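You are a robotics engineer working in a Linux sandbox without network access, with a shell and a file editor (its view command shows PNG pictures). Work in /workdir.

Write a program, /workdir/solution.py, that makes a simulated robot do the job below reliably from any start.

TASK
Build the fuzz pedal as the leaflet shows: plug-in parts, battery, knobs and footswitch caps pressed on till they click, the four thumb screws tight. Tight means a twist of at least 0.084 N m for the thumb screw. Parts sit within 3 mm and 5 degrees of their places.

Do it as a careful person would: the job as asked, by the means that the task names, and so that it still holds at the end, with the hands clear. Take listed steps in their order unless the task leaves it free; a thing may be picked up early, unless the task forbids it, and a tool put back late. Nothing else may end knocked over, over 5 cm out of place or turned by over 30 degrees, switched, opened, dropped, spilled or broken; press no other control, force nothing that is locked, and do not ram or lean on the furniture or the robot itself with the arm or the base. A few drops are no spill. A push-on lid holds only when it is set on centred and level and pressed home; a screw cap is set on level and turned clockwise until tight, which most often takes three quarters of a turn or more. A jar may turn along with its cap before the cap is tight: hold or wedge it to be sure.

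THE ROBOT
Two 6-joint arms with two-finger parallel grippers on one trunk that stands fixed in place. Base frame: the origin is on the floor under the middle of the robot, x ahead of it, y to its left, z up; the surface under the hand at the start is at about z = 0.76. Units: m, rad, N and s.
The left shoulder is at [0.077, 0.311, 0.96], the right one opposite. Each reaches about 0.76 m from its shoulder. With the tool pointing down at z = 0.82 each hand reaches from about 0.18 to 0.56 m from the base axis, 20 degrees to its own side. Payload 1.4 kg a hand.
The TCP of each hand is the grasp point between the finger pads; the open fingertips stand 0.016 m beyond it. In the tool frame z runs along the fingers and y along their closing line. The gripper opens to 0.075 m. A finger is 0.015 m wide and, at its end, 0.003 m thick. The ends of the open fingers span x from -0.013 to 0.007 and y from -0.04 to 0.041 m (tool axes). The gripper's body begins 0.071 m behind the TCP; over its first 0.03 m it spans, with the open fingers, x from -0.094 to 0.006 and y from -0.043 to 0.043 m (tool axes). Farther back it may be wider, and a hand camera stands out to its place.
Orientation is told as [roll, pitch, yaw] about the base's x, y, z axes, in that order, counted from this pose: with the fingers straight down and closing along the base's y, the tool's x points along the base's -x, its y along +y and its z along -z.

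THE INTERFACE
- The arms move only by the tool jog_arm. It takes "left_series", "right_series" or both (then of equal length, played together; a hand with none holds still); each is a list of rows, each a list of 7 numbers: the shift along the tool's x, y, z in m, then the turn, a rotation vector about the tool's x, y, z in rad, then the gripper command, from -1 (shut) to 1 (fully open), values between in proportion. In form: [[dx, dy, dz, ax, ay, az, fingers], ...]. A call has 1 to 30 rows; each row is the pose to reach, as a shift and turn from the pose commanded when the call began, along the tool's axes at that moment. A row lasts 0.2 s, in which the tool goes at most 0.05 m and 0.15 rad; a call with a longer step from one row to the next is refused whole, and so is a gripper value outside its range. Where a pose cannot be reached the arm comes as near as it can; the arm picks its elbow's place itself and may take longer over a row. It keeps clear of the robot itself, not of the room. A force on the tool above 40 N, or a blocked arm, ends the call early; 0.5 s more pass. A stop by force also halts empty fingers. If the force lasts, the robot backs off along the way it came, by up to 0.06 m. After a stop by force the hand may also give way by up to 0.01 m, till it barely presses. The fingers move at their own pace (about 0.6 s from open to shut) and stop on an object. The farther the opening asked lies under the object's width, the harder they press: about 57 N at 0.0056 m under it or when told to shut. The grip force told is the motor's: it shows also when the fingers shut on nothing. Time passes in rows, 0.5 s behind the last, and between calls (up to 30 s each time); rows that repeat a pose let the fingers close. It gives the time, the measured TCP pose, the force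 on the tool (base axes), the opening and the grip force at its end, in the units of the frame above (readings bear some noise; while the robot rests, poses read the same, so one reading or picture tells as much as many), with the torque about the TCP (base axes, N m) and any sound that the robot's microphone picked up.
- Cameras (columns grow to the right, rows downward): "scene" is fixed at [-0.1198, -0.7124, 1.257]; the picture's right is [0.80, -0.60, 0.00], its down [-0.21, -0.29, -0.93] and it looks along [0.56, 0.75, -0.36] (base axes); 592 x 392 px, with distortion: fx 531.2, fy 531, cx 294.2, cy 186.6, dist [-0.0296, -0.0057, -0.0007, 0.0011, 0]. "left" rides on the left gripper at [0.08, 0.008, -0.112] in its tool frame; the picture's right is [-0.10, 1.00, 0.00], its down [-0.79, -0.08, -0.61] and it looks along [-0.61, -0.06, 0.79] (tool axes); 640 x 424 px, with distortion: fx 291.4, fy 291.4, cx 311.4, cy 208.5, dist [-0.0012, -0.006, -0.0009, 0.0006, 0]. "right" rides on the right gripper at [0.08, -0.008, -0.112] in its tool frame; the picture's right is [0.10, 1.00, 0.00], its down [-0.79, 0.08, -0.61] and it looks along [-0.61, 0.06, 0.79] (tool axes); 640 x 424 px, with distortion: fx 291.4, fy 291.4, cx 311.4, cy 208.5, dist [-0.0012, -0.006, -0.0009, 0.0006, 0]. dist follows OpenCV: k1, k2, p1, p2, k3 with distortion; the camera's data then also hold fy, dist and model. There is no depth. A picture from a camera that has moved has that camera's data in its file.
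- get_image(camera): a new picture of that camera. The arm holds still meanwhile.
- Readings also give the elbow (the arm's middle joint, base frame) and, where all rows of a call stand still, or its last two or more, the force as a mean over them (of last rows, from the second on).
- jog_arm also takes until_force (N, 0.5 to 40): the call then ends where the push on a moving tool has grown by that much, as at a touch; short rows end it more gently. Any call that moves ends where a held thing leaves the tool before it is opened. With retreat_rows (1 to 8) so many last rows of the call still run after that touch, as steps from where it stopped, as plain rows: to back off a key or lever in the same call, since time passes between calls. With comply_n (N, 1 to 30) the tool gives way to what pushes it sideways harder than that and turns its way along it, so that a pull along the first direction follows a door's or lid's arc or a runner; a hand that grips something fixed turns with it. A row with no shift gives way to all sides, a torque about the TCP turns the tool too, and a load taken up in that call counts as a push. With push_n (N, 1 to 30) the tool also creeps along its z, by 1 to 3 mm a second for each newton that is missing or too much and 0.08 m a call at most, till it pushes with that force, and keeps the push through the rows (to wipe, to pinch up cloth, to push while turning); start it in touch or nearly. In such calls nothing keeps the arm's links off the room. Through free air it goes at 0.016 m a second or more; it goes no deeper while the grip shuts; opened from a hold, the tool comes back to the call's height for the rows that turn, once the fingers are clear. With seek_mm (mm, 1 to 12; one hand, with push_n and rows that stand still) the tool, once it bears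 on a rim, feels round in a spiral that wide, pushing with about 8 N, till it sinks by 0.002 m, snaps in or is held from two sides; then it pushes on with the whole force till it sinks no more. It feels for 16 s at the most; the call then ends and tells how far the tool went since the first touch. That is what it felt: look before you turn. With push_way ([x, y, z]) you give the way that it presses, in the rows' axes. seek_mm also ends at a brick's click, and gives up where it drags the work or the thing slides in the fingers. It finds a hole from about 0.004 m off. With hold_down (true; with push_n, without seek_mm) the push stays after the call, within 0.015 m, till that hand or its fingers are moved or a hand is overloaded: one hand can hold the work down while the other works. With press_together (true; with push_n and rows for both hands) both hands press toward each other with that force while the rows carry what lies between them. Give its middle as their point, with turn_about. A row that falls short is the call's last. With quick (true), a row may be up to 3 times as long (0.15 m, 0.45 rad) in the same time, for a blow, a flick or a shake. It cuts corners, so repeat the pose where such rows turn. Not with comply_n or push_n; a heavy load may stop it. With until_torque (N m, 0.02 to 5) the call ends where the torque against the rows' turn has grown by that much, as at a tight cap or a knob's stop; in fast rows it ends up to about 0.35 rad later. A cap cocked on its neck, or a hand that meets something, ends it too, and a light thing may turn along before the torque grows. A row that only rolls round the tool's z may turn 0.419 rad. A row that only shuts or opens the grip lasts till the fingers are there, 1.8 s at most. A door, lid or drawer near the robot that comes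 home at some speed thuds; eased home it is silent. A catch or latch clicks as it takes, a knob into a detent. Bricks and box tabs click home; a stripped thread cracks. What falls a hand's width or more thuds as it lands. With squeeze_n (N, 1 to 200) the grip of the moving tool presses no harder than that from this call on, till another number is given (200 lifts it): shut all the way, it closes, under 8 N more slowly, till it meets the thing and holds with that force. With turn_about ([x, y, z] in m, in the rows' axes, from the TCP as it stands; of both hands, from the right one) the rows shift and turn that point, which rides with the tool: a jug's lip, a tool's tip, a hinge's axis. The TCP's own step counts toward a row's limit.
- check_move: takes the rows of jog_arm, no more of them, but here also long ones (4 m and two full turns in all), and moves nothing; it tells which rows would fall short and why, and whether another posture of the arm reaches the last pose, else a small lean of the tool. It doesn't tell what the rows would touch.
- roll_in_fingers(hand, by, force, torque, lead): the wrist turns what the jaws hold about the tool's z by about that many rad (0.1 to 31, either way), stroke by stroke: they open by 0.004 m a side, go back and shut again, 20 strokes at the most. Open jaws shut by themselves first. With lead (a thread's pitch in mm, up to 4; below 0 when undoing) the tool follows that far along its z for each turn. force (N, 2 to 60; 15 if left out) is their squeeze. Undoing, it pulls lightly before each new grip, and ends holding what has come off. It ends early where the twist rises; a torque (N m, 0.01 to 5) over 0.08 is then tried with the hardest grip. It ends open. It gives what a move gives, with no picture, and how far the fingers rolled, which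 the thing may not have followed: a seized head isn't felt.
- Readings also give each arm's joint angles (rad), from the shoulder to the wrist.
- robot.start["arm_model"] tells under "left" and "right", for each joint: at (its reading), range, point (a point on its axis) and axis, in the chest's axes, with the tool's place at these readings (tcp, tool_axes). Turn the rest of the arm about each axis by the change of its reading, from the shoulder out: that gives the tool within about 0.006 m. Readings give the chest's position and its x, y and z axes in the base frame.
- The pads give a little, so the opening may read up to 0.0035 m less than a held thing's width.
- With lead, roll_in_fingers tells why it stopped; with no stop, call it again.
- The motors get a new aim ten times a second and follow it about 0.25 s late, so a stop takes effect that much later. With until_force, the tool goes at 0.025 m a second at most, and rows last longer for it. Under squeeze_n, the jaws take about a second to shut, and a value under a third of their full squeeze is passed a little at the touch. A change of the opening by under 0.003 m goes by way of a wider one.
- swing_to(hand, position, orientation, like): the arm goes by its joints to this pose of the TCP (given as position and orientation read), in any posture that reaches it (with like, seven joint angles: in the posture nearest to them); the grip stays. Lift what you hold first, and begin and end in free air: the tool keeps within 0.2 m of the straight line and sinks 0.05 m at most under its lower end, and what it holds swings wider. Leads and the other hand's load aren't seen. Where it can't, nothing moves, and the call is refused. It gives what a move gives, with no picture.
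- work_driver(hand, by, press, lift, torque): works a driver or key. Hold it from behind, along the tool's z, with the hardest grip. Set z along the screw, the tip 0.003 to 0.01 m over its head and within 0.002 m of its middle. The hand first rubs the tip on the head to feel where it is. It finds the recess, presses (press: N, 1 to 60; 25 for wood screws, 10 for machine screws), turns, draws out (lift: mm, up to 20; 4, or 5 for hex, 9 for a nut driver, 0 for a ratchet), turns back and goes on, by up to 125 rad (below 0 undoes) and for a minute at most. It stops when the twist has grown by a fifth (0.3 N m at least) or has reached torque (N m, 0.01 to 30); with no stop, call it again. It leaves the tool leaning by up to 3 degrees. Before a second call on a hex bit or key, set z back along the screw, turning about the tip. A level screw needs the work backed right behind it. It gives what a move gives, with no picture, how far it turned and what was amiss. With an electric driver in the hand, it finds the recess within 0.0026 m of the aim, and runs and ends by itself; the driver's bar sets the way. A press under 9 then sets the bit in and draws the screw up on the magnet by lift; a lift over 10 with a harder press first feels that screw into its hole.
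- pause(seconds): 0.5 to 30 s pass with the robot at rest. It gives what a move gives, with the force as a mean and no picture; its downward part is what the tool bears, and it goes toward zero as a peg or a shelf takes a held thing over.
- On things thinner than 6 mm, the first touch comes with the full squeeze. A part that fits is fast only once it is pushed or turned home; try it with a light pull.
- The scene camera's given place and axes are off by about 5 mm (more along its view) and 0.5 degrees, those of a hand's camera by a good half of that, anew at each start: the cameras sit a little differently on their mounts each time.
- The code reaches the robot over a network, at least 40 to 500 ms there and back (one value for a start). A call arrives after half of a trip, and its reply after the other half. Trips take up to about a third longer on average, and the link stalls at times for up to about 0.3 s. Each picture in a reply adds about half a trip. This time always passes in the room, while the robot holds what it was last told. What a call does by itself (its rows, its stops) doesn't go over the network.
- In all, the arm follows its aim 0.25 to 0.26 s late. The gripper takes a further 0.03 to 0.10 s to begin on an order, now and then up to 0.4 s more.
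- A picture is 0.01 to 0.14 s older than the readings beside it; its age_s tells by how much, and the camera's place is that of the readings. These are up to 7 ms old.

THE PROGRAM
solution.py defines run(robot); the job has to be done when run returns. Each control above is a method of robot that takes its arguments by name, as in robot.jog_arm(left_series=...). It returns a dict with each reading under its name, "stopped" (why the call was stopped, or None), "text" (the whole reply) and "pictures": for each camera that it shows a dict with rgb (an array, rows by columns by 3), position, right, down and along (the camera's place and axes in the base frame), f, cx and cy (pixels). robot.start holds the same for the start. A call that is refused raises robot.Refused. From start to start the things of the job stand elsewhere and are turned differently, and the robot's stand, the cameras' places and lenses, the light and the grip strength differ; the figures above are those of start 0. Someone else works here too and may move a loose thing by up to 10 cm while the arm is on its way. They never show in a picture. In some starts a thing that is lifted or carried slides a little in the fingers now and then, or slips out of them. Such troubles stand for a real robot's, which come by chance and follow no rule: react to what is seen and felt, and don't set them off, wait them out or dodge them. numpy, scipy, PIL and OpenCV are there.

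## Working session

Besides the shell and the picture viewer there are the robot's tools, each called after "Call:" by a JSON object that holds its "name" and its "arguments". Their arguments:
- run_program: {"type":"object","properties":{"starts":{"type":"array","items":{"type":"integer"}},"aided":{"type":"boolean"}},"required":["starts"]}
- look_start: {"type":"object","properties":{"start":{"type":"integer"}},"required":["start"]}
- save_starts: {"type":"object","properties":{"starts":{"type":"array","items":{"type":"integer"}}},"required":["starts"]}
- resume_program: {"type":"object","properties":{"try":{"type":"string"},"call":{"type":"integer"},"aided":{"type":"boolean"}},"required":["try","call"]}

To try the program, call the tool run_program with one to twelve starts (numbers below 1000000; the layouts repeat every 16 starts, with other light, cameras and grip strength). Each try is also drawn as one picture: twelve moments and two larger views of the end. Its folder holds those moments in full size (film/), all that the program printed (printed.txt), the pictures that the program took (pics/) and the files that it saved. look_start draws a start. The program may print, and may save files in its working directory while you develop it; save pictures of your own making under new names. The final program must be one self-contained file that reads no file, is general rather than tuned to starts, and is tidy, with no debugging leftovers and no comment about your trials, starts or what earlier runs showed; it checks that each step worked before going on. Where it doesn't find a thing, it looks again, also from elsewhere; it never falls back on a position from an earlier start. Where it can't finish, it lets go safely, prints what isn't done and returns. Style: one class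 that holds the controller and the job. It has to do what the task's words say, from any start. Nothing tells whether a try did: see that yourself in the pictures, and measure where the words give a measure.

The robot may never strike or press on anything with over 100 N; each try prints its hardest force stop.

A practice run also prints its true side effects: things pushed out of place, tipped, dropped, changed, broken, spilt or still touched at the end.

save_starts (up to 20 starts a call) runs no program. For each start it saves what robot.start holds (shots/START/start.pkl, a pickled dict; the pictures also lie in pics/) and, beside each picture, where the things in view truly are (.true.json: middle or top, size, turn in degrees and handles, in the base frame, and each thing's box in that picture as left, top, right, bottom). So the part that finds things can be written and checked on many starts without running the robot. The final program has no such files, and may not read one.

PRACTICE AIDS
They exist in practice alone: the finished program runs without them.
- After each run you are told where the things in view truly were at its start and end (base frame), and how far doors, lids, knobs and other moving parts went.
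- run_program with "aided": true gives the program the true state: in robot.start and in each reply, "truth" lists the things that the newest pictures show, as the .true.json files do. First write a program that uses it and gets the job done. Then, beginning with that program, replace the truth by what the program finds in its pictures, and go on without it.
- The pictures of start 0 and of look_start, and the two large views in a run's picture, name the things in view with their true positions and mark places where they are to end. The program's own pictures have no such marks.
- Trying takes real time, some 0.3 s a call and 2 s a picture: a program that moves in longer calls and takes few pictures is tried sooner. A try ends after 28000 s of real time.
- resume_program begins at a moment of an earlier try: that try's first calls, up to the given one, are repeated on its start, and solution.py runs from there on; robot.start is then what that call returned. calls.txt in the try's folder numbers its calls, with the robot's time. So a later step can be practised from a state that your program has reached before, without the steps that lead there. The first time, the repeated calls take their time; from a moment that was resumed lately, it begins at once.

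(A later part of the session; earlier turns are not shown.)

```bash
cd /workdir; python3 - <<'E'
import re
p='src/c_kit.py'; s=open(p).read()
s=s.replace("cylinder(-7.3, a * 46.3, 3.2, 5, 8.7) + cylinder(46.4, a * 46.3, 3.2, 5, 8.7)",'cylinder(-7.3, a * 46.3, 3.2, 5, 8.7, "gold") + cylinder(46.4, a * 46.3, 3.2, 5, 8.7, "gold")')
s=s.replace("block(-36.5 + a * 15.1, 0, 1.1, 28.1, 5, 10) + block(-36.5, a * 27, 16.2, 1.1, 5, 10)",'block(-36.5 + a * 15.1, 0, 1.1, 28.1, 5, 10, "black") + block(-36.5, a * 27, 16.2, 1.1, 5, 10, "black")')
s=s.replace("parts += box(x, 0, 6, 10.3, 0, 5.5) + cylinder(x, 31, 5.5, 0, 5.5) + cylinder(x, -31, 5.5, 0, 5.5)",
 'parts += box(x, 0, 6, 10.3, 0, 5.5, "black")\n        parts += cylinder(x, 31, 5.5, 0, 5.5, "black") + cylinder(x, -31, 5.5, 0, 5.5, "black")')
s=s.replace("box(22.6, y, 5.7, 5.7, 0, 11) + cylinder(22.6, y, 3, 11, 40, foot=False)",'box(22.6, y, 5.7, 5.7, 0, 11, "silver") + cylinder(22.6, y, 3, 11, 40, "silver", foot=False)')
s+='''

def resting_turns(name):
    """The ways in which a thing may stand or lie, the upright ones first."""
    def around(tilt, count, period=360):
        return [about_z(yaw) @ turn(np.array(tilt) * DEG) for yaw in np.arange(count) * period / count * DEG]

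    if name in ("board", "panel", "battery"):
        return around((0, 0, 0), 36 if name == "battery" else 48)
    if name in ("chip", "relay"):
        return (around((0, 0, 0), 12, 180) + around((0, 70 if name == "chip" else 90, 0), 20)
                + around((90, 0, 0), 20) + around((180, 0, 0), 10, 180))
    return around((0, 0, 0), 1) + around((0, 90, 0), 20) + around((180, 0, 0), 1)
'''
open(p,'w').write(s)
p='src/b_sight.py'; s=open(p).read()
s=s.replace('''def in_sight(view''','''def tint(view, colour):
    """How surely each pixel has this colour, from 0 to 1."""
    if colour not in view.tints:
        logs = np.log(view.rgb + 8)
        hue = np.dstack([logs[..., 0] - logs[..., 1], logs[..., 2] - logs[..., 1]])
        if colour in HUES:
            wanted, least, width = np.array(HUES[colour][:2]), *HUES[colour][2:]
            along = hue @ wanted / (wanted @ wanted)
            stray = hue @ (unit(wanted)[::-1] * [1, -1]) / np.maximum(along, 0.6) / width
            sureness = ramp(along, least - 0.15, least + 0.15) * np.exp(-0.5 * stray ** 4)
        else:
            grey = view.rgb.mean(2)
            around = cv2.resize(cv2.medianBlur(grey[::4, ::4].astype(np.uint8), 21), tuple(view.size))
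            light = np.log((grey + 8) / (around + 8.0))
            plain = 1 - ramp(np.linalg.norm(hue, axis=2), 0.22, 0.4)
            sureness = plain * {"black": ramp(-light, 0.35, 0.7), "cream": ramp(light, 0.1, 0.35),
                                "silver": np.maximum(ramp(light, 0.05, 0.3), ramp(-light, 0.1, 0.3) * ramp(light, -0.8, -0.5) / 2)}[colour]
        view.tints[colour] = sureness.astype(np.float32)
    return view.tints[colour]


def in_sight(view''')
open(p,'w').write(s)
p='src/a_geom.py'; s=open(p).read()
s=s.replace('''def wrap(''','''def ramp(value, low, high):
    return np.clip((value - low) / (high - low), 0, 1)


def wrap(''')
open(p,'w').write(s)
open('src/c_const.py','a').write('''
# A colour as log(red / green) and log(blue / green), the least share of that, and its width.
HUES = {"green": (-1.05, -0.55, 0.5, 0.3), "purple": (0.8, 0.95, 0.5, 0.3), "blue": (-0.55, 0.8, 0.45, 0.3),
        "orange": (0.65, -1.2, 0.65, 0.22), "gold": (0.28, -1.0, 0.6, 0.16), "red": (1.6, 0.0, 0.55, 0.35)}
''')
p='src/d_belief.py'; s=open(p).read()
s=s.replace('''    def blockers(self, view, thing):
        """What may hide the thing in this view; the gripper stands as it did then."""
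        others = [(other.shape, other.pose, 0.0) for other in self.things
                  if other.pose is not None and other is not thing and other.name not in ("table", "camera")
                  and (view is self.views[-1] or other.parent not in self.hands)]
        return others if thing.name == "hand" else [(view.gripper, view.pose @ view.tool, 0.7 * MM), *others]
''','''    def others(self, *left_out):
        return [thing for thing in self.things if thing.pose is not None and thing.name not in ("table", "camera")
                and not any(thing is each for each in left_out)]

    def blockers(self, view, thing, point):
        """What may hide the thing, if it is near this point; the gripper stands as it did in the view."""
        found = [] if thing.name == "hand" else [(view.gripper, view.pose @ view.tool, 0.7 * MM)]
        sight = view.pose[:3, 3] - point
        for other in self.others(thing):
            away = apply(other.pose, other.shape.middle) - point
            near = np.linalg.norm(away - sight * np.clip(away @ sight / (sight @ sight), 0, 1))
            if near < other.shape.reach + thing.shape.reach and (view is self.views[-1] or other.parent.name != "hand"):
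                found.append((other.shape, other.pose, 0.0))
        return found
''')
s=s.replace('''            if thing not in things and thing.parent not in self.hands:''','''            if thing.parent.name != "hand" and not any(thing is each for each in things):''')
s=s.replace("self.blockers(view, thing))]","self.blockers(view, thing, thing.pose[:3, 3]))]")
open(p,'w').write(s)
E
sed -i 's/^from types import SimpleNamespace as Record$/from types import SimpleNamespace/' src/a_geom.py
python3 - <<'E'
p='/workdir/src/a_geom.py'; s=open(p).read()
s=s.replace("from types import SimpleNamespace\n","from types import SimpleNamespace as Record\n")
open(p,'w').write(s)
E
cat > src/e_find.py <<'E'

    # ------------------------------------------------------------ finding

    def ground(self, points, thing=None):
        """The height of the table, tray, floor or plate that lies under each point."""
        heights = np.full(len(points), self.table.pose[2, 3])
        for deck in self.known(*LANDMARKS):
            if deck is not thing and deck.parent.name != "hand":
                top = deck.shape.corners[0].max(0)
                local = apply(inverse(deck.pose), np.c_[points[:, :2], heights * 0 + deck.pose[2, 3]])
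                over = (np.abs(local[:, :2]) < top[:2] + MM).all(1)
                heights[over] = np.maximum(heights[over], deck.pose[2, 3] + top[2] - local[over, 2])
        return heights

    def free_tints(self, view, thing):
        """The thing's colours in the view, but for what the gripper and known things account for."""
        hidden = silhouette(view, view.gripper, view.pose @ view.tool, 4)
        tints = {}
        for colour in thing.shape.colours[:2 if thing.name == "battery" else 1]:
            tints[colour] = tint(view, colour) * ~hidden
            for other in self.others(thing):
                if colour in other.shape.colours:
                    tints[colour] *= ~silhouette(view, other.shape, other.pose, 2, colour)
        return Record(view=view, hidden=hidden, tints=tints)

    def spots(self, thing, pictures, middle, half, rise, count):
        """The places in an area where the views agree most on the thing's colour."""
        xs, ys = (np.arange(-each, each, 2 * MM) + centre for centre, each in zip(middle, half))
        grid = np.stack(np.meshgrid(xs, ys, [0.0], indexing="ij"), -1)[:, :, 0]
        grid[..., 2] = self.ground(grid.reshape(-1, 3), thing).reshape(grid.shape[:2]) + rise
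        votes, voters = np.zeros((2, *grid.shape[:2]), np.float32)
        for picture in pictures:
            pixels = project(picture.view, grid)
            voters += sample((~picture.hidden).astype(np.float32), pixels)
            votes += sample(sum(picture.tints.values()), pixels)
        size = thing.shape.reach / (2 * MM)
        votes = cv2.GaussianBlur(votes / (voters + 0.7), (0, 0), size / 4)
        peaks = (votes == cv2.dilate(votes, np.ones((int(size) // 2 * 2 + 1,) * 2))) & (votes > 0.04)
        return grid[peaks][np.argsort(-votes[peaks])[:count]]

    def rough_poses(self, thing, pictures, sights, spot, turns, slack, count):
        """The likeliest of the ways in which the thing may rest near the spot."""
        shape = thing.shape
        steps = np.array([(x, y, z, 0, 0, 0) for x, y in itertools.product(np.linspace(-slack, slack, 7), repeat=2)
                          for z in (0, slack * 0.7, -slack * 0.7)[:2 + (slack > 8 * MM)]])
        coloured = [(colour, corners * 0.7 + corners.mean(0) * 0.3) for colour, corners in zip(shape.colours, shape.corners)
                    if colour in pictures[0].tints]
        rated = []
        for rotation in turns:
            pose = frame(spot - rotation @ np.vstack([corners for _, corners in coloured]).mean(0), rotation)
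            if thing.name not in LANDMARKS:
                pose[2, 3] += self.ground(spot[None])[0] - apply(pose, shape.skin)[:, 2].min()
            scores = -steps[:, 2] / MM * 0.5 * (slack < 8 * MM)
            for picture, (view, blockers) in zip(pictures, sights):
                marks = seen_marks(view, shape, pose, blockers)
                if len(marks.index) > 5:
                    blur = slack / 6 * view.focal[0] / np.linalg.norm(spot - view.pose[:3, 3])
                    scores = scores + (edge_agreement(marks, spot, steps, blur) - 0.2).sum(1)
                    for colour, corners in coloured:
                        pixels = project(view, apply(pose, corners) + steps[:, None, :3])
                        scores = scores + (sample(picture.tints[colour], pixels).mean(1) - 0.4) * len(marks.index) / 2
            rated.append((scores.max() + UPRIGHT_BONUS * (rotation[2, 2] > 0.99), nudged(pose, steps[scores.argmax()])))
        return [pose for _, pose in sorted(rated, key=lambda pair: -pair[0])[:count]]

    @staticmethod
    def colour_merit(thing, pose, pictures):
        """How well the pose covers the thing's colours and nothing else, and the share that has them."""
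        merit, area, tinted = 0.0, 1e-6, 0.0
        for picture in pictures:
            scale = picture.view.focal[0] / np.linalg.norm(pose[:3, 3] - picture.view.pose[:3, 3]) * thing.shape.reach
            for colour, sureness in picture.tints.items():
                covered = sureness[silhouette(picture.view, thing.shape, pose, 0, colour) & ~picture.hidden]
                merit += (covered - 0.35).sum() / scale ** 2 * len(thing.shape.points) / 3
                area, tinted = area + len(covered), tinted + covered.sum()
        return merit, tinted / area

    def candidates(self, thing, views, middle, half, rise=7 * MM, rough=False):
        """Poses in the area at which the views show the thing, the best first."""
        pictures = [self.free_tints(view, thing) for view in views]
        found = []
        for spot in self.spots(thing, pictures, middle, half, rise, 9 if thing.name in ("transistor", "chip") else 4):
            near = [picture for picture in pictures if inside(picture.view, project(picture.view, spot), 12)]
            near = sorted(near, key=lambda picture: np.linalg.norm(spot - picture.view.pose[:3, 3])
                          + picture.hidden[tuple(project(picture.view, spot).astype(int)[::-1])])[:4]
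            if not near:
                continue
            sights = [(picture.view, self.blockers(picture.view, thing, spot)) for picture in near]
            slack = 18 * MM if rough else 9 * MM if thing.shape.reach > 20 * MM else 4.5 * MM
            for pose in self.rough_poses(thing, near, sights, spot, resting_turns(thing.name), slack, 3):
                flat = abs(pose[2, 3] - self.ground(spot[None])[0]) < MM and tilt_of(pose) < DEG
                doubts = [doubt(7, 12, 4, 5)] if rough else [doubt(1.5, 2, 10, 9)] + [doubt(1.5, 0.4, 0.7, 8)] * int(flat)
                for index, covariance in enumerate(doubts):
                    fit = match(sights, thing.shape, pose, covariance)
                    merit, fit.tinted = self.colour_merit(thing, fit.pose, near)
                    fit.merit += merit + UPRIGHT_BONUS * (index + (tilt_of(fit.pose) < 25 * DEG))
                    fit.merit /= np.sqrt(len(near))
                    fit.doubt = covariance
                    if fit.count > 14 and not self.overlaps(thing, fit.pose):
                        found.append(fit)
        return sorted(found, key=lambda fit: -fit.merit)

    def overlaps(self, thing, pose):
        return any(np.linalg.norm(apply(pose, thing.shape.middle) - apply(other.pose, other.shape.middle)) < 7 * MM
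                   for other in self.others(thing) if other.name not in LANDMARKS)

    def find_plate(self, thing):
        """Finds the board or the panel in the newest view while that hand is still poorly known."""
        view = self.views[-1]
        fits = self.candidates(thing, [view], view.pose[:2, 3] + (0.2, 0), (0.22, 0.25), 38 * MM, rough=True)
        return fits[0] if fits and fits[0].support > LEAST_SUPPORT and fits[0].tinted > 0.3 else None

    def find_outline(self, thing, views, middle, half, yaws):
        """Finds a tray or the enclosure, which stand on the table, by their outlines alone."""
        xs, ys = (np.arange(-each, each + MM, 4 * MM) for each in half)
        steps = np.array([(x, y, 0, 0, 0, 0) for x in xs for y in ys])
        height = self.table.pose[2, 3] - thing.shape.low[2]
        rated = []
        for yaw in yaws:
            pose = frame((*middle, height), about_z(yaw))
            scores = np.zeros(len(steps))
            for view in views:
                marks = seen_marks(view, thing.shape, pose, [], every=True)
                if len(marks.index):
                    scores += edge_agreement(marks, pose[:3, 3], steps, 3).sum(1)
            rated += [(scores[index], nudged(pose, steps[index])) for index in np.argsort(-scores)[:2]]
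        fits = [match([(view, self.blockers(view, thing, pose[:3, 3])) for view in views], thing.shape, pose,
                      doubt(3, 2, 0.7, 2.5)) for _, pose in sorted(rated, key=lambda pair: -pair[0])[:5]]
        best = max(fits, key=lambda fit: fit.merit)
        return best if best.count > 40 and best.support > LEAST_SUPPORT else None
E
python3 - <<'E'
p='/workdir/src/b_sight.py'; s=open(p).read()
s=s.replace('''def in_sight(view, points, blockers):
    """The indices of the points that lie in the picture with none of the blockers in front."""
    eye = view.pose[:3, 3]
    index = np.nonzero(inside(view, project(view, points)) & ((points - eye) @ view.pose[:3, 2] > 0.02))[0]
    for shape, pose, margin in blockers:
        back = inverse(pose)
        index = index[~hidden_by(shape, apply(back, points[index]), apply(back, eye), margin)]
    return index


def seen_marks(view, shape, pose, blockers):
    """The shape's marks in sight: their places, their pixels and the edges' normals in the picture."""
    eye = apply(inverse(pose), view.pose[:3, 3])
    sight = shape.points - eye
    points = apply(pose, shape.points + unit(np.cross(UP, sight)) * shape.radii[:, None])
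    index = in_sight(view, points, [*blockers, (shape, pose, -0.3 * MM)])
    index = index[np.linalg.norm(np.cross(unit(sight[index]), shape.ways[index]), axis=1) > 0.2]
''','''def seen_marks(view, shape, pose, blockers, margin=4):
    """The shape's marks in sight: their places, their pixels and the edges' normals in the picture."""
    eye = view.pose[:3, 3]
    sight = unit(shape.points - apply(inverse(pose), eye))
    points = apply(pose, shape.points + unit(sight[:, [1, 0, 2]] * [-1, 1, 0]) * shape.radii[:, None])
    index = np.nonzero(inside(view, project(view, points), margin) & ((points - eye) @ view.pose[:3, 2] > 0.02)
                       & (np.abs((sight * shape.ways).sum(1)) < 0.98))[0]
    for other, other_pose, grown in [(shape, pose, -0.3 * MM), *blockers]:
        back = inverse(other_pose)
        index = index[~hidden_by(other, apply(back, points[index]), apply(back, eye), grown)]
''')
open(p,'w').write(s)
p='/workdir/src/e_find.py'; s=open(p).read()
s=s.replace("[], every=True)","[], -200)")
open(p,'w').write(s)
open('/workdir/src/c_const.py','a').write("UPRIGHT_BONUS = 3.0\n")
E
cat > dev/vis.py <<'E'
import sys,pickle,time
sys.path.insert(0,'/workdir/dev')
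import build
if 'prog' not in sys.modules: build.load()
from prog import *
import prog
np.set_printoptions(linewidth=200,suppress=True,precision=2)
def overlay(b,v,things=None,scale=2,box=None,gam=0.8,extra=(),pad=12):
    things=b.others() if things is None else things
    ms=[seen_marks(v,t.shape,t.pose,b.blockers(v,t,t.pose[:3,3])) for t in things if t.pose is not None]
    ms+=[seen_marks(v,s,p,[]) for s,p in extra]
    if box=='auto':
        px=np.vstack([m.pixels for m in ms]); box=np.r_[np.maximum(px.min(0)-pad,0),np.minimum(px.max(0)+pad,v.size)].astype(int) if len(px) else None
    if box is None: box=(0,0,*v.size)
    ms.append(seen_marks(v,v.gripper,v.pose@v.tool,[]))
    x0,y0,x1,y1=[int(max(0,c)) for c in box]
    im=(255*(np.clip(v.rgb[y0:y1,x0:x1,::-1],0,255)/255)**gam).astype(np.uint8); im=cv2.resize(im,None,fx=scale,fy=scale,interpolation=cv2.INTER_CUBIC)
    for m in ms:
      for p,n in zip(m.pixels,m.normals):
        c=(p-(x0,y0)+0.5)*scale-0.5; t=n[::-1]*[1,-1]*(1.5 if scale>1.5 else 0.5)
        cv2.line(im,tuple(((c-t)*16).astype(int)),tuple(((c+t)*16).astype(int)),(0,255,255),1,cv2.LINE_AA,4)
    return im[::-1,::-1].copy()
def tile(ims,cols,out='/workdir/v/a.png'):
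    rows=[]
    for i in range(0,len(ims),cols):
        r=ims[i:i+cols];H=max(x.shape[0] for x in r); rows.append(np.hstack([np.pad(x,((0,H-x.shape[0]),(0,2),(0,0))) for x in r]))
    W=max(r.shape[1] for r in rows); cv2.imwrite(out,np.vstack([np.pad(r,((0,2),(0,W-r.shape[1]),(0,0))) for r in rows]))
def ps(T): return f'{T[:3,3]*1000} yaw {yaw_of(T)/DEG:.1f} tilt {tilt_of(T)/DEG:.1f}'
E
cat > dev/t2.py <<'E'
from vis import *
S=int(sys.argv[1])
L=[x for x in pickle.load(open(f'/workdir/runs/005_start{S}/log.pkl','rb')) if x[0]=='survey']
class R:
    start=pickle.load(open(f'/workdir/shots/{S}/start.pkl','rb'))
    def get_image(camera): return R.next
b=PedalBuilder(R); ims=[]
T={n:b.add(n) for n in LANDMARKS}
for i,(t,c,r,l) in enumerate(L):
    h=b.left if c=='left' else b.right; b.note(l); R.next=r; t0=time.time(); 
    if i==0 or i==16:
        ims.append(None)
    b.look(h); v=b.views[-1]
    if i in(0,16):
        n='board' if i==0 else 'panel'; f=b.find_plate(T[n]); print(n,f.support,f.tinted,f.count,ps(f.pose),time.time()-t0)
        b.put(T[n],b.table,f.pose,doubt(100,100,10,10)); 
        b.absorb(T[n],v,inverse(v.pose)@f.pose,np.linalg.inv(doubt(1,1,.5,.5))); b.measure(v,T[n])
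        flat=frame((*T[n].pose[:2,3],0.7976 if i==0 else 0.8),about_z(yaw_of(T[n].pose)))
        b.absorb(T[n],b.table,inverse(b.table.pose)@flat,np.diag([0,0,1/0.0005**2,1/0.002**2,1/0.002**2,0])); print(ps(T[n].pose))
        n2='parts tray' if i==0 else 'panel tray'
        f=b.find_outline(T[n2],[v],T[n].pose[:2,3]-(0.05,0),(0.05,0.05),np.arange(-12,13,4)*DEG); print(n2,f.support,f.count,ps(f.pose),time.time()-t0)
        b.put(T[n2],b.table,f.pose,doubt(2,0.7,0.1,1)); b.measure(v,T[n2]); ims[-1]=overlay(b,v,scale=1.2)
    if i==18:
        n2='enclosure'; f=b.find_outline(T[n2],[v],(0.52,0),(0.12,0.08),np.arange(-12,13,4)*DEG); print(n2,f and (f.support,f.count,ps(f.pose)),time.time()-t0)
        if f: b.put(T[n2],b.table,f.pose,doubt(2,0.5,0.1,1)); b.measure(v,T[n2]); ims.append(overlay(b,v,scale=1.2))
    print(i,c,f'{time.time()-t0:.2f}',' '.join(f'{t.name}:{v.fits[id(t)].count}/{v.fits[id(t)].support:.2f}' for t in b.things+[h] if id(t) in v.fits),b.estimate[h.slot][6:12]*1000)
ims.append(overlay(b,v,scale=1.2))
for n,t in T.items(): print(n,t.pose is not None and ps(t.pose))
for h in b.hands: print(b.estimate[h.slot]*1000,b.estimate[h.camera.slot]*1000)
tile(ims,2)
E
cd dev; python3 t2.py 15
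```

```text
board 0.4966210782666093 0.6660651 482 [606.11 179.72 782.06] yaw 2.4 tilt 4.1 3.4640185832977295
[618.57 197.8  797.16] yaw 2.5 tilt 0.0
parts tray 0.8429572988880664 87 [561.92 195.38 788.39] yaw 2.7 tilt 0.3 3.6963791847229004
0 left 3.79 board:482/0.50 parts tray:87/0.84 hand:102/0.72 [-0.   -0.15 -0.07 -0.   -0.13 -0.  ]
1 left 0.13 board:472/0.51 parts tray:90/0.84 hand:102/0.73 [ 0.11  0.18  0.47  0.22 -0.15 -0.11]
2 left 0.15 board:470/0.54 parts tray:64/0.81 hand:102/0.83 [ 0.62  0.47  0.33  0.01 -0.4  -0.1 ]
3 left 0.30 board:456/0.57 parts tray:56/0.84 hand:102/0.87 [ 0.96  0.91  0.49 -0.29 -0.49 -0.  ]
4 left 0.20 board:465/0.59 parts tray:37/0.75 hand:102/0.79 [ 2.84 -0.1   0.5   0.2  -1.62  0.75]
5 left 0.31 board:469/0.54 parts tray:26/0.84 hand:102/0.81 [ 2.6   1.35  1.22  0.16 -1.84  1.11]
6 left 0.17 board:468/0.48 parts tray:37/0.78 hand:102/0.83 [ 2.64  1.28  1.24 -0.21 -1.59  1.12]
7 left 0.27 board:447/0.57 parts tray:19/0.80 hand:102/0.89 [-0.95 -0.07 -0.09 -0.27  0.2   0.41]
8 left 0.15 board:431/0.55 parts tray:39/0.69 hand:102/0.84 [ 3.56  1.47  0.31 -0.94 -0.33  0.86]
9 left 0.19 board:459/0.60 parts tray:44/0.72 hand:102/0.78 [ 3.07  1.32 -0.64 -1.18 -0.47  0.52]
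10 left 0.16 board:235/0.60 parts tray:55/0.88 hand:102/0.69 [-2.73  0.46 -0.32 -0.01  0.37  0.51]
11 left 0.16 board:90/0.68 parts tray:69/0.81 hand:102/0.61 [-2.83  0.52  0.97  1.    0.77 -0.13]
12 left 0.12 board:239/0.56 parts tray:21/0.66 hand:102/0.74 [ 4.09  0.23  0.02  0.61 -0.41  1.09]
13 left 0.08 board:40/0.67 parts tray:16/0.71 hand:102/0.73 [ 3.57  1.12  0.88 -1.14 -0.3   1.37]
14 left 0.06 board:0/0.00 parts tray:0/0.00 hand:102/0.76 [ 3.36  1.05  0.66 -0.42 -0.06  0.05]
15 left 0.14 board:368/0.60 parts tray:30/0.74 hand:102/0.72 [ 3.57  0.71  0.27 -0.27 -0.19  1.62]
panel 0.4667083299878328 0.6272485 261 [ 605.81 -186.66  791.96] yaw -1.3 tilt 7.4 1.2997822761535645
[ 592.83 -214.67  797.  ] yaw -0.9 tilt 0.7
panel tray 0.7773706556754642 81 [ 551.76 -214.54  787.95] yaw 0.2 tilt 2.1 1.5089409351348877
16 right 1.57 board:59/0.28 panel:261/0.47 parts tray:52/0.84 panel tray:81/0.78 hand:102/0.77 [-0.09  0.37 -1.    0.17 -0.1  -0.09]
17 right 0.19 board:464/0.51 panel:226/0.30 parts tray:46/0.81 panel tray:90/0.71 hand:102/0.80 [-0.07  1.81 -0.99 -1.62 -0.1   3.15]
enclosure (np.float64(0.565415979725633), 289, '[555.33 -15.68 759.78] yaw 0.0 tilt 2.3') 3.6354784965515137
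18 right 3.73 board:69/0.43 panel:288/0.08 enclosure:291/0.56 parts tray:55/0.75 panel tray:49/0.51 hand:102/0.81 [-0.05 -0.73 -0.34  0.36  0.52  1.27]
19 right 0.21 board:111/0.37 panel:283/0.09 enclosure:290/0.60 parts tray:65/0.77 panel tray:38/0.24 hand:102/0.86 [ 0.06 -0.4   1.61  1.47  1.77  0.75]
20 right 0.17 board:0/0.00 panel:257/0.59 enclosure:162/0.22 parts tray:3/0.83 panel tray:33/0.66 hand:102/0.72 [ 1.59 -1.97 -0.9   0.64 -1.78  2.71]
21 right 0.16 board:0/0.00 panel:274/0.45 enclosure:44/0.26 parts tray:0/0.00 panel tray:24/0.85 hand:102/0.84 [ 1.66 -2.82  3.    6.33  1.48  0.88]
22 right 0.17 board:0/0.00 panel:225/0.57 enclosure:119/0.16 parts tray:6/0.70 panel tray:15/0.43 hand:102/0.75 [ 4.79 -2.23 -1.51  4.1  -2.37 -0.48]
23 right 0.16 board:0/0.00 panel:75/0.22 enclosure:225/0.15 parts tray:0/0.00 panel tray:60/0.81 hand:102/0.70 [ 3.77  0.36  2.23  2.57 -1.58  0.77]
24 right 0.24 board:306/0.21 panel:138/0.50 enclosure:258/0.14 parts tray:26/0.71 panel tray:68/0.58 hand:102/0.70 [ 2.33  0.65 -1.01 -1.39 -1.56  2.93]
25 right 0.12 board:0/0.00 panel:11/0.14 enclosure:0/0.00 parts tray:24/0.74 panel tray:48/0.86 hand:102/0.61 [ 6.67  1.99  0.87 -0.21 -1.09  1.01]
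26 right 0.21 board:374/0.20 panel:226/0.64 enclosure:381/0.15 parts tray:42/0.69 panel tray:24/0.84 hand:102/0.70 [-1.46 -4.25 -0.98  0.71 -0.78  2.02]
27 right 0.17 board:125/0.14 panel:43/0.89 enclosure:335/0.08 parts tray:81/0.54 panel tray:15/0.62 hand:102/0.74 [-2.27 -4.13 -3.96 -3.13 -0.37  2.57]
28 right 0.20 board:284/0.53 panel:21/0.15 enclosure:291/0.68 parts tray:40/0.73 panel tray:12/0.30 hand:102/0.75 [-4.89 -2.06  1.5  -1.15  0.22  1.32]
29 right 0.21 board:402/0.40 panel:0/0.00 enclosure:416/0.60 parts tray:65/0.81 panel tray:9/0.31 hand:102/0.77 [-3.64 -2.02  2.23 -0.76 -0.92  0.76]
30 right 0.22 board:438/0.56 panel:182/0.51 enclosure:334/0.48 parts tray:34/0.81 panel tray:21/0.81 hand:102/0.73 [-6.06 -0.57  0.83 -2.44  3.62 -0.84]
31 right 0.16 board:0/0.00 panel:41/0.23 enclosure:328/0.65 parts tray:54/0.83 panel tray:27/0.37 hand:102/0.77 [-3.71 -1.08 -2.59 -3.53 -1.52 -0.42]
board [612.05 183.04 795.5 ] yaw -0.1 tilt 0.6
panel [ 598.33 -208.82  794.92] yaw -0.3 tilt 0.6
enclosure [557.07 -14.06 757.77] yaw 0.1 tilt 1.8
parts tray [557.29 183.09 784.33] yaw -0.1 tilt 0.8
panel tray [ 556.96 -209.61  785.4 ] yaw 0.2 tilt 2.0
[-20.65 -25.23   6.82  -6.69 -67.67  29.36   0.02   0.     0.    -0.02   0.12   0.03   0.     1.28   3.1    3.07   2.23   0.  ] [-3.28  0.23 -1.16  4.43 -0.22 -1.9 ]
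[   0.78   47.74 -100.48   71.39  -27.19  -29.18   -3.71   -1.08   -2.59   -3.53   -1.52   -0.42    0.      0.91    1.64    4.15    1.87   -0.  ] [-3.13  2.47  3.04 -0.97 -0.2   0.49]
```

View /workdir/v/a.png

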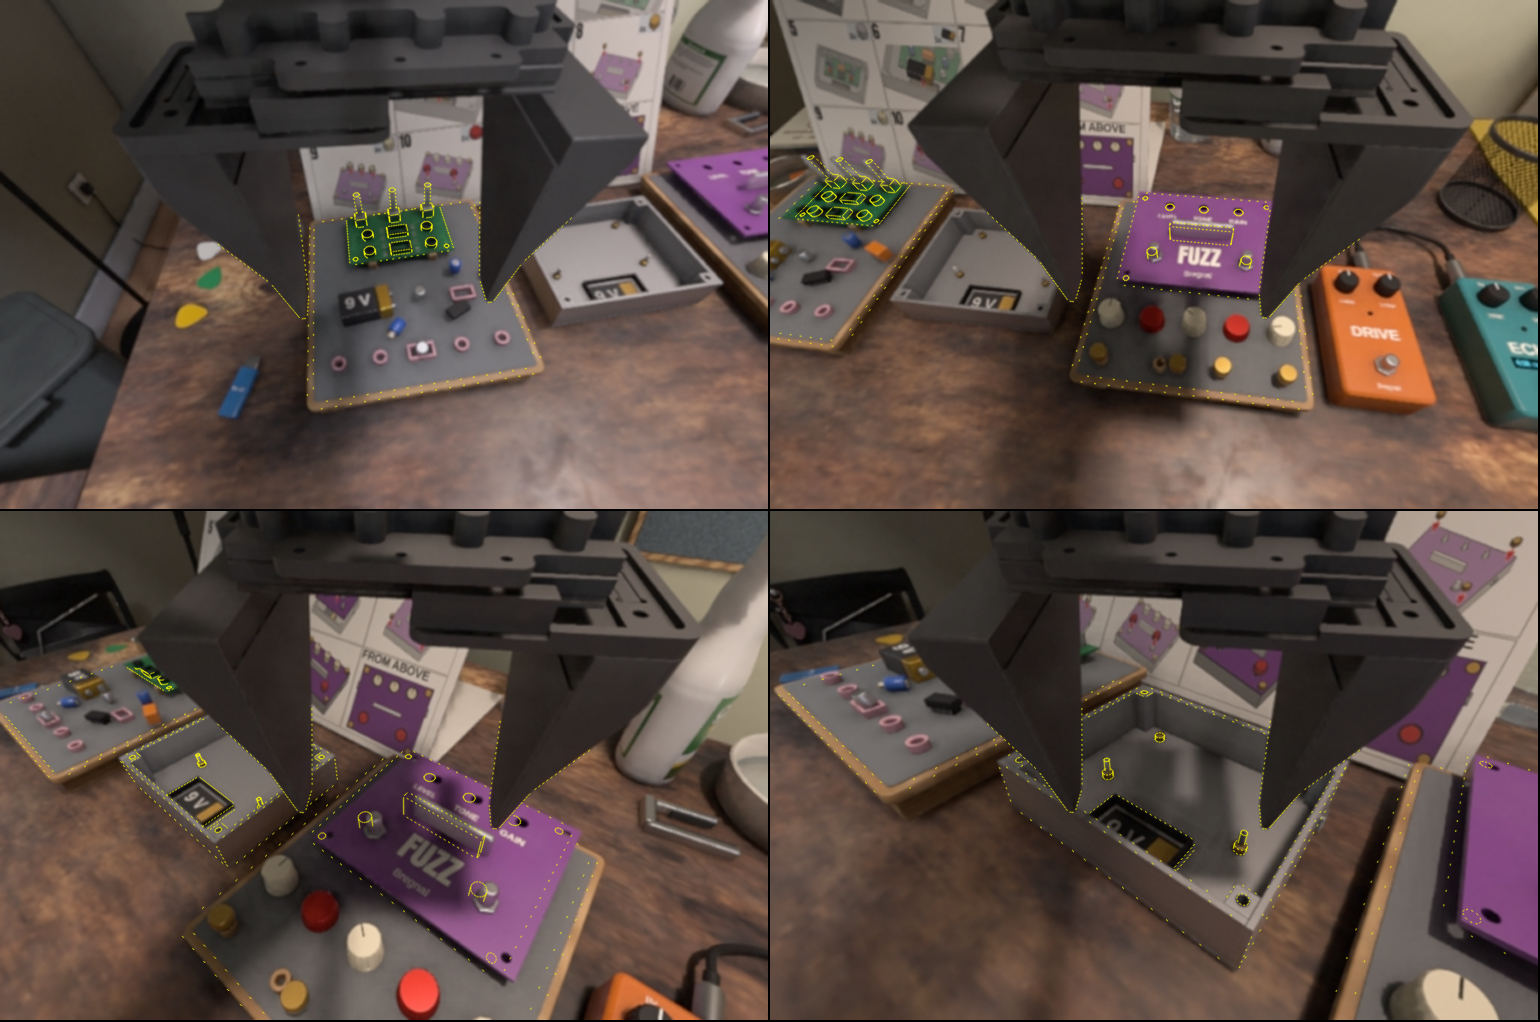

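```bash
cd /workdir; python3 - <<'E'
p='src/a_geom.py'; s=open(p).read()
s=s.replace("spacing + 0.37, 2, 16))","spacing + 0.37, 2, 26))")
open(p,'w').write(s)
p='src/d_belief.py'; s=open(p).read()
i=s.index('        for thing in self.known(*LANDMARKS):\n            if thing.parent.name')
s=s[:i]+'''        for thing in self.known(*LANDMARKS):
            if thing.parent.name != "hand" and not any(thing is each for each in things):
                if np.linalg.norm(thing.pose[:3, 3] - view.pose[:3, 3]) < 0.36 and self.spread(thing, view) < 8 * MM:
                    self.measure(view, thing)
        return all([self.measure(view, thing) for thing in things])

    def spread(self, thing, other):
        """How poorly the thing's place is known relative to the other."""
        rows = self.relation(thing, other)[:3]
        return np.sqrt(np.trace(rows @ self.covariance @ rows.T) / 2)

    def measure(self, view, thing):
        """Fits the thing to the view's edges and, if they bear it out, takes the result in."""
        rows = self.relation(thing, view)
        covariance = rows @ self.covariance @ rows.T + doubt(0.15, 0.15, 0.08, 0.08)
        fit = match([(view, self.blockers(view, thing, thing.pose[:3, 3]))], thing.shape, thing.pose, covariance)
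        step = step_between(thing.pose, fit.pose)
        fit.surprise = np.sqrt(step @ np.linalg.solve(covariance, step))
        view.fits[id(thing)] = fit
        if fit.count < (30 if thing.name in LANDMARKS else 14) or fit.support < LEAST_SUPPORT or fit.surprise > 6:
            return False
        self.take_in(view, thing, fit)
        return True

    def take_in(self, view, thing, fit):
        """Takes in a fit, but trusts it no further than edges can be placed in a picture."""
        sight = apply(fit.pose, thing.shape.middle) - view.pose[:3, 3]
        pixel = np.linalg.norm(sight) / view.focal[0]
        floor = np.diag(np.repeat([0.15 * pixel, 0.25 * pixel / thing.shape.reach], 3) ** 2)
        floor[:3, :3] += np.outer(sight, sight) * (0.2 * pixel / thing.shape.reach) ** 2
        damping = np.linalg.inv(np.eye(6) + fit.information @ floor)
        axes = carried(axes=view.pose[:3, :3])
        self.absorb(thing, view, inverse(view.pose) @ fit.pose, axes.T @ damping @ fit.information @ axes,
                    axes.T @ damping @ fit.pull)
'''
open(p,'w').write(s)
p='src/e_find.py'; s=open(p).read()
i=s.index('    def find_plate')
s=s[:i]+'''    def find_outline(self, thing, middle, half, yaws):
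        """Finds a tray or the enclosure, which stand on the table, by its outline in the newest view."""
        view = self.views[-1]
        level = frame((*middle, self.table.pose[2, 3] - thing.shape.low[2]))
        rows = self.dependence(view, level[:3, 3]) - self.dependence(self.table, level[:3, 3])
        spreads = np.sqrt(np.diag(rows @ self.covariance @ rows.T))
        rough = spreads[2] > 4 * MM
        grid = (7 if rough else 4) * MM
        xs, ys = (np.arange(-each, each + MM, grid) for each in half)
        steps = np.array([(x, y, z, 0, 0, 0) for x in xs for y in ys for z in ((-0.02, 0, 0.02) if rough else (0,))])
        rated = []
        for yaw in yaws:
            pose = level @ frame(rotation=about_z(yaw))
            marks = seen_marks(view, thing.shape, pose, [], -200)
            if len(marks.index):
                scores = edge_agreement(marks, pose[:3, 3], steps, 6 if rough else 3).sum(1)
                rated += [(scores[index], nudged(pose, steps[index])) for index in np.argsort(-scores)[:3]]
        covariance = doubt(grid / MM, spreads[2] / MM + 0.7, spreads[3:5].max() / DEG + 0.2, 3)
        fits = [match([(view, self.blockers(view, thing, pose[:3, 3]))], thing.shape, pose, covariance)
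                for _, pose in sorted(rated, key=lambda pair: -pair[0])[:12 if rough else 6]]
        fit = max(fits, key=lambda each: each.merit, default=None)
        if fit is None or fit.count < 70 or fit.support < (0.6 if "tray" in thing.name else 0.4):
            return False
        self.put(thing, self.table, frame((*fit.pose[:2, 3], level[2, 3]), about_z(yaw_of(fit.pose))), doubt(100, 0.5, 0.08, 20))
        self.take_in(view, thing, fit)
        view.fits[id(thing)] = fit
        return True
'''
s=s.replace(", rise=7 * MM, rough=False):",", rise=7 * MM):")
s=s.replace("slack = 18 * MM if rough else 9 * MM if thing.shape.reach > 20 * MM else 4.5 * MM","slack = 9 * MM if thing.shape.reach > 20 * MM else 4.5 * MM")
s=s.replace("doubts = [doubt(7, 12, 4, 5)] if rough else [doubt(1.5, 2, 10, 9)] + [doubt(1.5, 0.4, 0.7, 8)] * int(flat)",
 "doubts = ([doubt(2, 2, 1.5, 4)] if thing.name in LANDMARKS else\n                          [doubt(1.5, 2, 10, 9)] + [doubt(1.5, 0.4, 0.7, 8)] * int(flat))")
open(p,'w').write(s)
E
cat > dev/t2.py <<'E'
from vis import *
for S in map(int,sys.argv[1:]):
  L=[x for x in pickle.load(open(f'/workdir/runs/005_start{S}/log.pkl','rb')) if x[0]=='survey']
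  class R:
    start=pickle.load(open(f'/workdir/shots/{S}/start.pkl','rb'))
    def get_image(camera): return R.next
  b=PedalBuilder(R); ims=[]
  T={n:b.add(n) for n in LANDMARKS}; sup={n:[] for n in LANDMARKS}; sur=[]
  for i,(t,c,r,l) in enumerate(L):
    h=b.left if c=='left' else b.right; b.note(l); R.next=r; t0=time.time(); 
    b.look(h); v=b.views[-1]
    if i in(0,16):
        n2='parts tray' if i==0 else 'panel tray'
        ok=b.find_outline(T[n2],(0.55,0.2 if i==0 else -0.2),(0.08,0.08),np.arange(-12,13,4)*DEG); print(n2,ok and (v.fits[id(T[n2])].support,ps(T[n2].pose)),time.time()-t0)
    if i in(1,17):
        n='board' if i==1 else 'panel'; F=b.candidates(T[n],b.views[-2:],T[n2].pose[:2,3],(0.1,0.1),12*MM); f=F[0]; print(n,[round(x.merit) for x in F],f.support,f.tinted,ps(f.pose),time.time()-t0)
        b.put(T[n],T[n2],f.pose,f.doubt); b.measure(v,T[n]); ims.append(overlay(b,v,scale=1.2))
    if i==18:
        n2='enclosure'; ok=b.find_outline(T[n2],(0.52,0),(0.12,0.08),np.arange(-12,13,4)*DEG); print(n2,ok and (v.fits[id(T[n2])].support,ps(T[n2].pose)),time.time()-t0); ims.append(overlay(b,v,scale=1.2))
    for n,t in T.items():
        f=v.fits.get(id(t))
        if f and f.count>30: sup[n].append(round(f.support*100)); sur.append(round(getattr(f,'surprise',0),1))
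  ims.append(overlay(b,v,scale=1.2))
  for n,t in T.items(): print(n,t.pose is not None and ps(t.pose),sup[n])
  print(np.array(sur))
  for h in b.hands: print(b.estimate[h.slot]*1000,b.estimate[h.camera.slot]*1000)
tile(ims,2)
E
cd dev; python3 t2.py 3 11 15
```

```text
parts tray (np.float64(0.7536244665162622), '[567.54 187.24 785.74] yaw 2.9 tilt 0.0') 2.205192804336548
board [43, 2, 1, -14, -26, -43] 0.12278498813935843 0.60158277 [630.42 202.37 788.61] yaw 179.9 tilt 1.5 4.530000448226929
panel tray (np.float64(0.701242790944317), '[ 533.87 -211.47  785.39] yaw 0.0 tilt 0.0') 0.9616210460662842
panel [-3, -6, -9] 0.09011695218370502 0.48125735 [ 606.09 -173.92  804.12] yaw 135.3 tilt 2.3 1.0472004413604736
enclosure (np.float64(0.4596050980941837), '[552.73 -23.63 758.82] yaw -2.7 tilt 0.1') 6.786985635757446
board [630.32 201.53 788.3 ] yaw 179.1 tilt 1.6 [12, 13, 11, 11, 7, 11, 11, 8, 7, 10, 22, 18, 26]
panel [ 610.36 -181.92  809.65] yaw 136.2 tilt 2.9 [12, 11, 2, 8, 14, 7, 21, 24, 12, 13, 4, 21, 30, 8]
enclosure [552.48 -28.99 758.16] yaw -2.0 tilt 0.1 [46, 62, 23, 25, 65, 25, 26, 19, 16, 10, 24, 13, 4]
parts tray [567.88 184.11 785.35] yaw 0.5 tilt 0.0 [75, 77, 69, 68, 40, 46, 46, 64, 39, 45, 80, 82, 43, 44]
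panel tray [ 534.7  -220.33  786.74] yaw -2.3 tilt 0.1 [70, 53, 20, 35, 33, 44, 55, 54, 79, 42, 40]
[0.  1.  1.4 2.7 2.5 2.  1.7 3.3 2.1 2.  2.4 1.8 0.9 2.9 1.4 2.9 1.8 2.5 1.9 1.8 3.  1.2 2.5 3.2 1.1 3.4 0.6 0.  0.8 3.2 3.  0.  4.1 2.4 4.8 2.4 2.5 4.2 1.7 2.7 2.  2.6 2.2 6.4 2.5 4.5 2.7 2.3 4.
 2.6 2.3 3.1 1.4 1.5 3.8 3.4 2.3 2.2 1.8 4.1 4.1 4.1 1.2 2.2 3.3]
[ -0.07  -9.08 -12.36 -17.24 -19.22  40.5   -0.    -0.    -0.    -0.01   0.04  -0.01   0.     0.8    2.24   3.88   2.93   0.  ] [ 0.87  3.21 -1.95 -2.17 -2.7   0.37]
[-16.11   6.65  26.84  38.11 -34.05  28.68  -4.28   0.26   0.74   0.85   1.37   1.44   0.     1.67   2.86   0.96   3.28  -0.  ] [-2.59  2.58 -0.2  -3.06  1.81 -0.42]
parts tray (np.float64(0.8033070309589095), '[551.29 180.   785.6 ] yaw 3.0 tilt 0.0') 0.9964416027069092
board [290, 61, 55, 8, 5, -21] 0.5080959215262767 0.56743884 [605.06 135.41 796.73] yaw 178.1 tilt 0.2 3.1256229877471924
panel tray (np.float64(0.6996315470760743), '[ 559.17 -203.57  791.9 ] yaw 4.2 tilt 0.0') 0.8485162258148193
panel [1, -20, -24] 0.11245176282043547 0.49272007 [ 612.5  -166.46  801.23] yaw 25.5 tilt 1.1 1.0205683708190918
enclosure False 5.283494710922241
board [592.74 102.7  804.28] yaw 173.7 tilt 0.4 [53, 57, 59, 60, 54, 49, 63, 50, 53, 59, 65, 57, 49, 51]
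panel [ 611.7  -165.82  801.78] yaw 25.4 tilt 1.1 [15, 7, 11, 12, 14, 12, 10, 11, 18, 16, 23, 9, 17, 14]
enclosure False []
parts tray [539.06 138.21 793.12] yaw -4.5 tilt 0.2 [80, 83, 82, 78, 70, 79, 73, 64, 71, 77, 88, 81, 61, 68]
panel tray [ 554.23 -197.65  792.96] yaw 2.0 tilt 0.0 [70, 47, 4, 48, 64, 62, 70]
[0.  0.7 2.3 1.9 2.5 2.1 2.6 3.6 3.  1.8 1.6 1.7 1.1 3.2 1.1 3.6 2.8 0.6 3.8 3.1 3.9 1.6 4.8 3.3 1.8 3.8 1.7 2.6 0.  2.3 2.2 3.  2.3 4.3 2.3 2.5 2.4 3.9 2.9 2.2 1.4 2.7 4.2 2.5 2.5 2.1 2.8 2.  2.7]
[-77.53  -9.63 -24.36  60.69  21.5   50.77   0.02   0.    -0.    -0.02  -0.12   0.03   0.     0.58   2.57   7.34   1.37   0.  ] [ 0.78 -2.53  2.11  2.18  5.38 -1.25]
[ 13.96  12.04  19.29 -83.91 -24.42  52.44  -0.1   -0.06  -0.    -0.01  -0.    -0.     0.     1.24   2.99   2.82   3.41  -0.  ] [-5.21  0.87  1.24  3.51  3.41 -4.63]
parts tray (np.float64(0.8329158521240649), '[564.39 193.17 785.74] yaw 2.6 tilt 0.0') 1.0083787441253662
board [39, 20, -8, -25, -26, -34] 0.12728869806863544 0.5666959 [628.51 212.97 787.83] yaw -178.2 tilt 2.0 3.5366406440734863
panel tray (np.float64(0.7127583333509256), '[ 510.68 -204.64  785.32] yaw -3.8 tilt 0.0') 1.1581840515136719
panel [-10, -35, -37] 0.11719431282315726 0.43634707 [ 592.35 -189.59  791.23] yaw -170.5 tilt 3.3 1.215677261352539
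enclosure (np.float64(0.4380162148494964), '[544.96  11.49 759.07] yaw -5.1 tilt 0.1') 6.424727916717529
board [624.64 204.   786.74] yaw 179.9 tilt 2.0 [12, 10, 8, 8, 10, 11, 13, 9, 9, 16, 21, 11, 17]
panel [ 594.36 -192.84  790.76] yaw -170.2 tilt 3.3 [14, 9, 9, 11, 16, 12, 14, 16, 16, 9, 23, 27, 13]
enclosure [546.35  12.25 758.34] yaw -5.8 tilt 0.1 [44, 37, 17, 55, 16, 28, 13, 0, 7, -1, 9, 6]
parts tray [561.49 187.27 784.57] yaw 0.0 tilt 0.0 [83, 83, 78, 76, 76, 76, 74, 79, 48, 50, 88, 79, 43, 69]
panel tray [ 514.29 -207.69  784.49] yaw -7.5 tilt 0.1 [71, 57, 21, 16, 26, 21, 56, 18, 31]
[0.  0.7 1.4 3.1 1.5 3.5 0.6 3.  3.  2.  3.7 0.9 1.3 3.7 2.6 2.5 2.1 2.4 2.3 1.3 1.7 1.1 1.2 1.6 0.6 2.7 3.6 0.  1.1 3.7 2.7 0.  2.8 2.6 1.8 3.  6.2 1.2 2.8 0.7 1.7 5.3 3.1 4.1 2.7 1.8 2.4 3.9 1.7
 2.3 4.  2.  3.4 2.9 3.7 2.8 3.1 4.  2.5 2.7 0.4]
[-13.69 -24.01  14.93 -22.74 -69.66  34.3    0.02  -0.     0.01   0.04  -0.56   0.03   0.     0.77   3.31   5.34   2.    -0.  ] [-3.28  0.13 -1.11  4.08 -0.4  -2.34]
[ -6.69   0.29   2.65  80.08 -84.93  56.82  -2.1    0.15   0.27   0.34   0.37   0.13   0.     0.78   2.79   4.39   3.3    0.  ] [-3.08  2.43  3.06 -1.16 -0.53  0.28]
```

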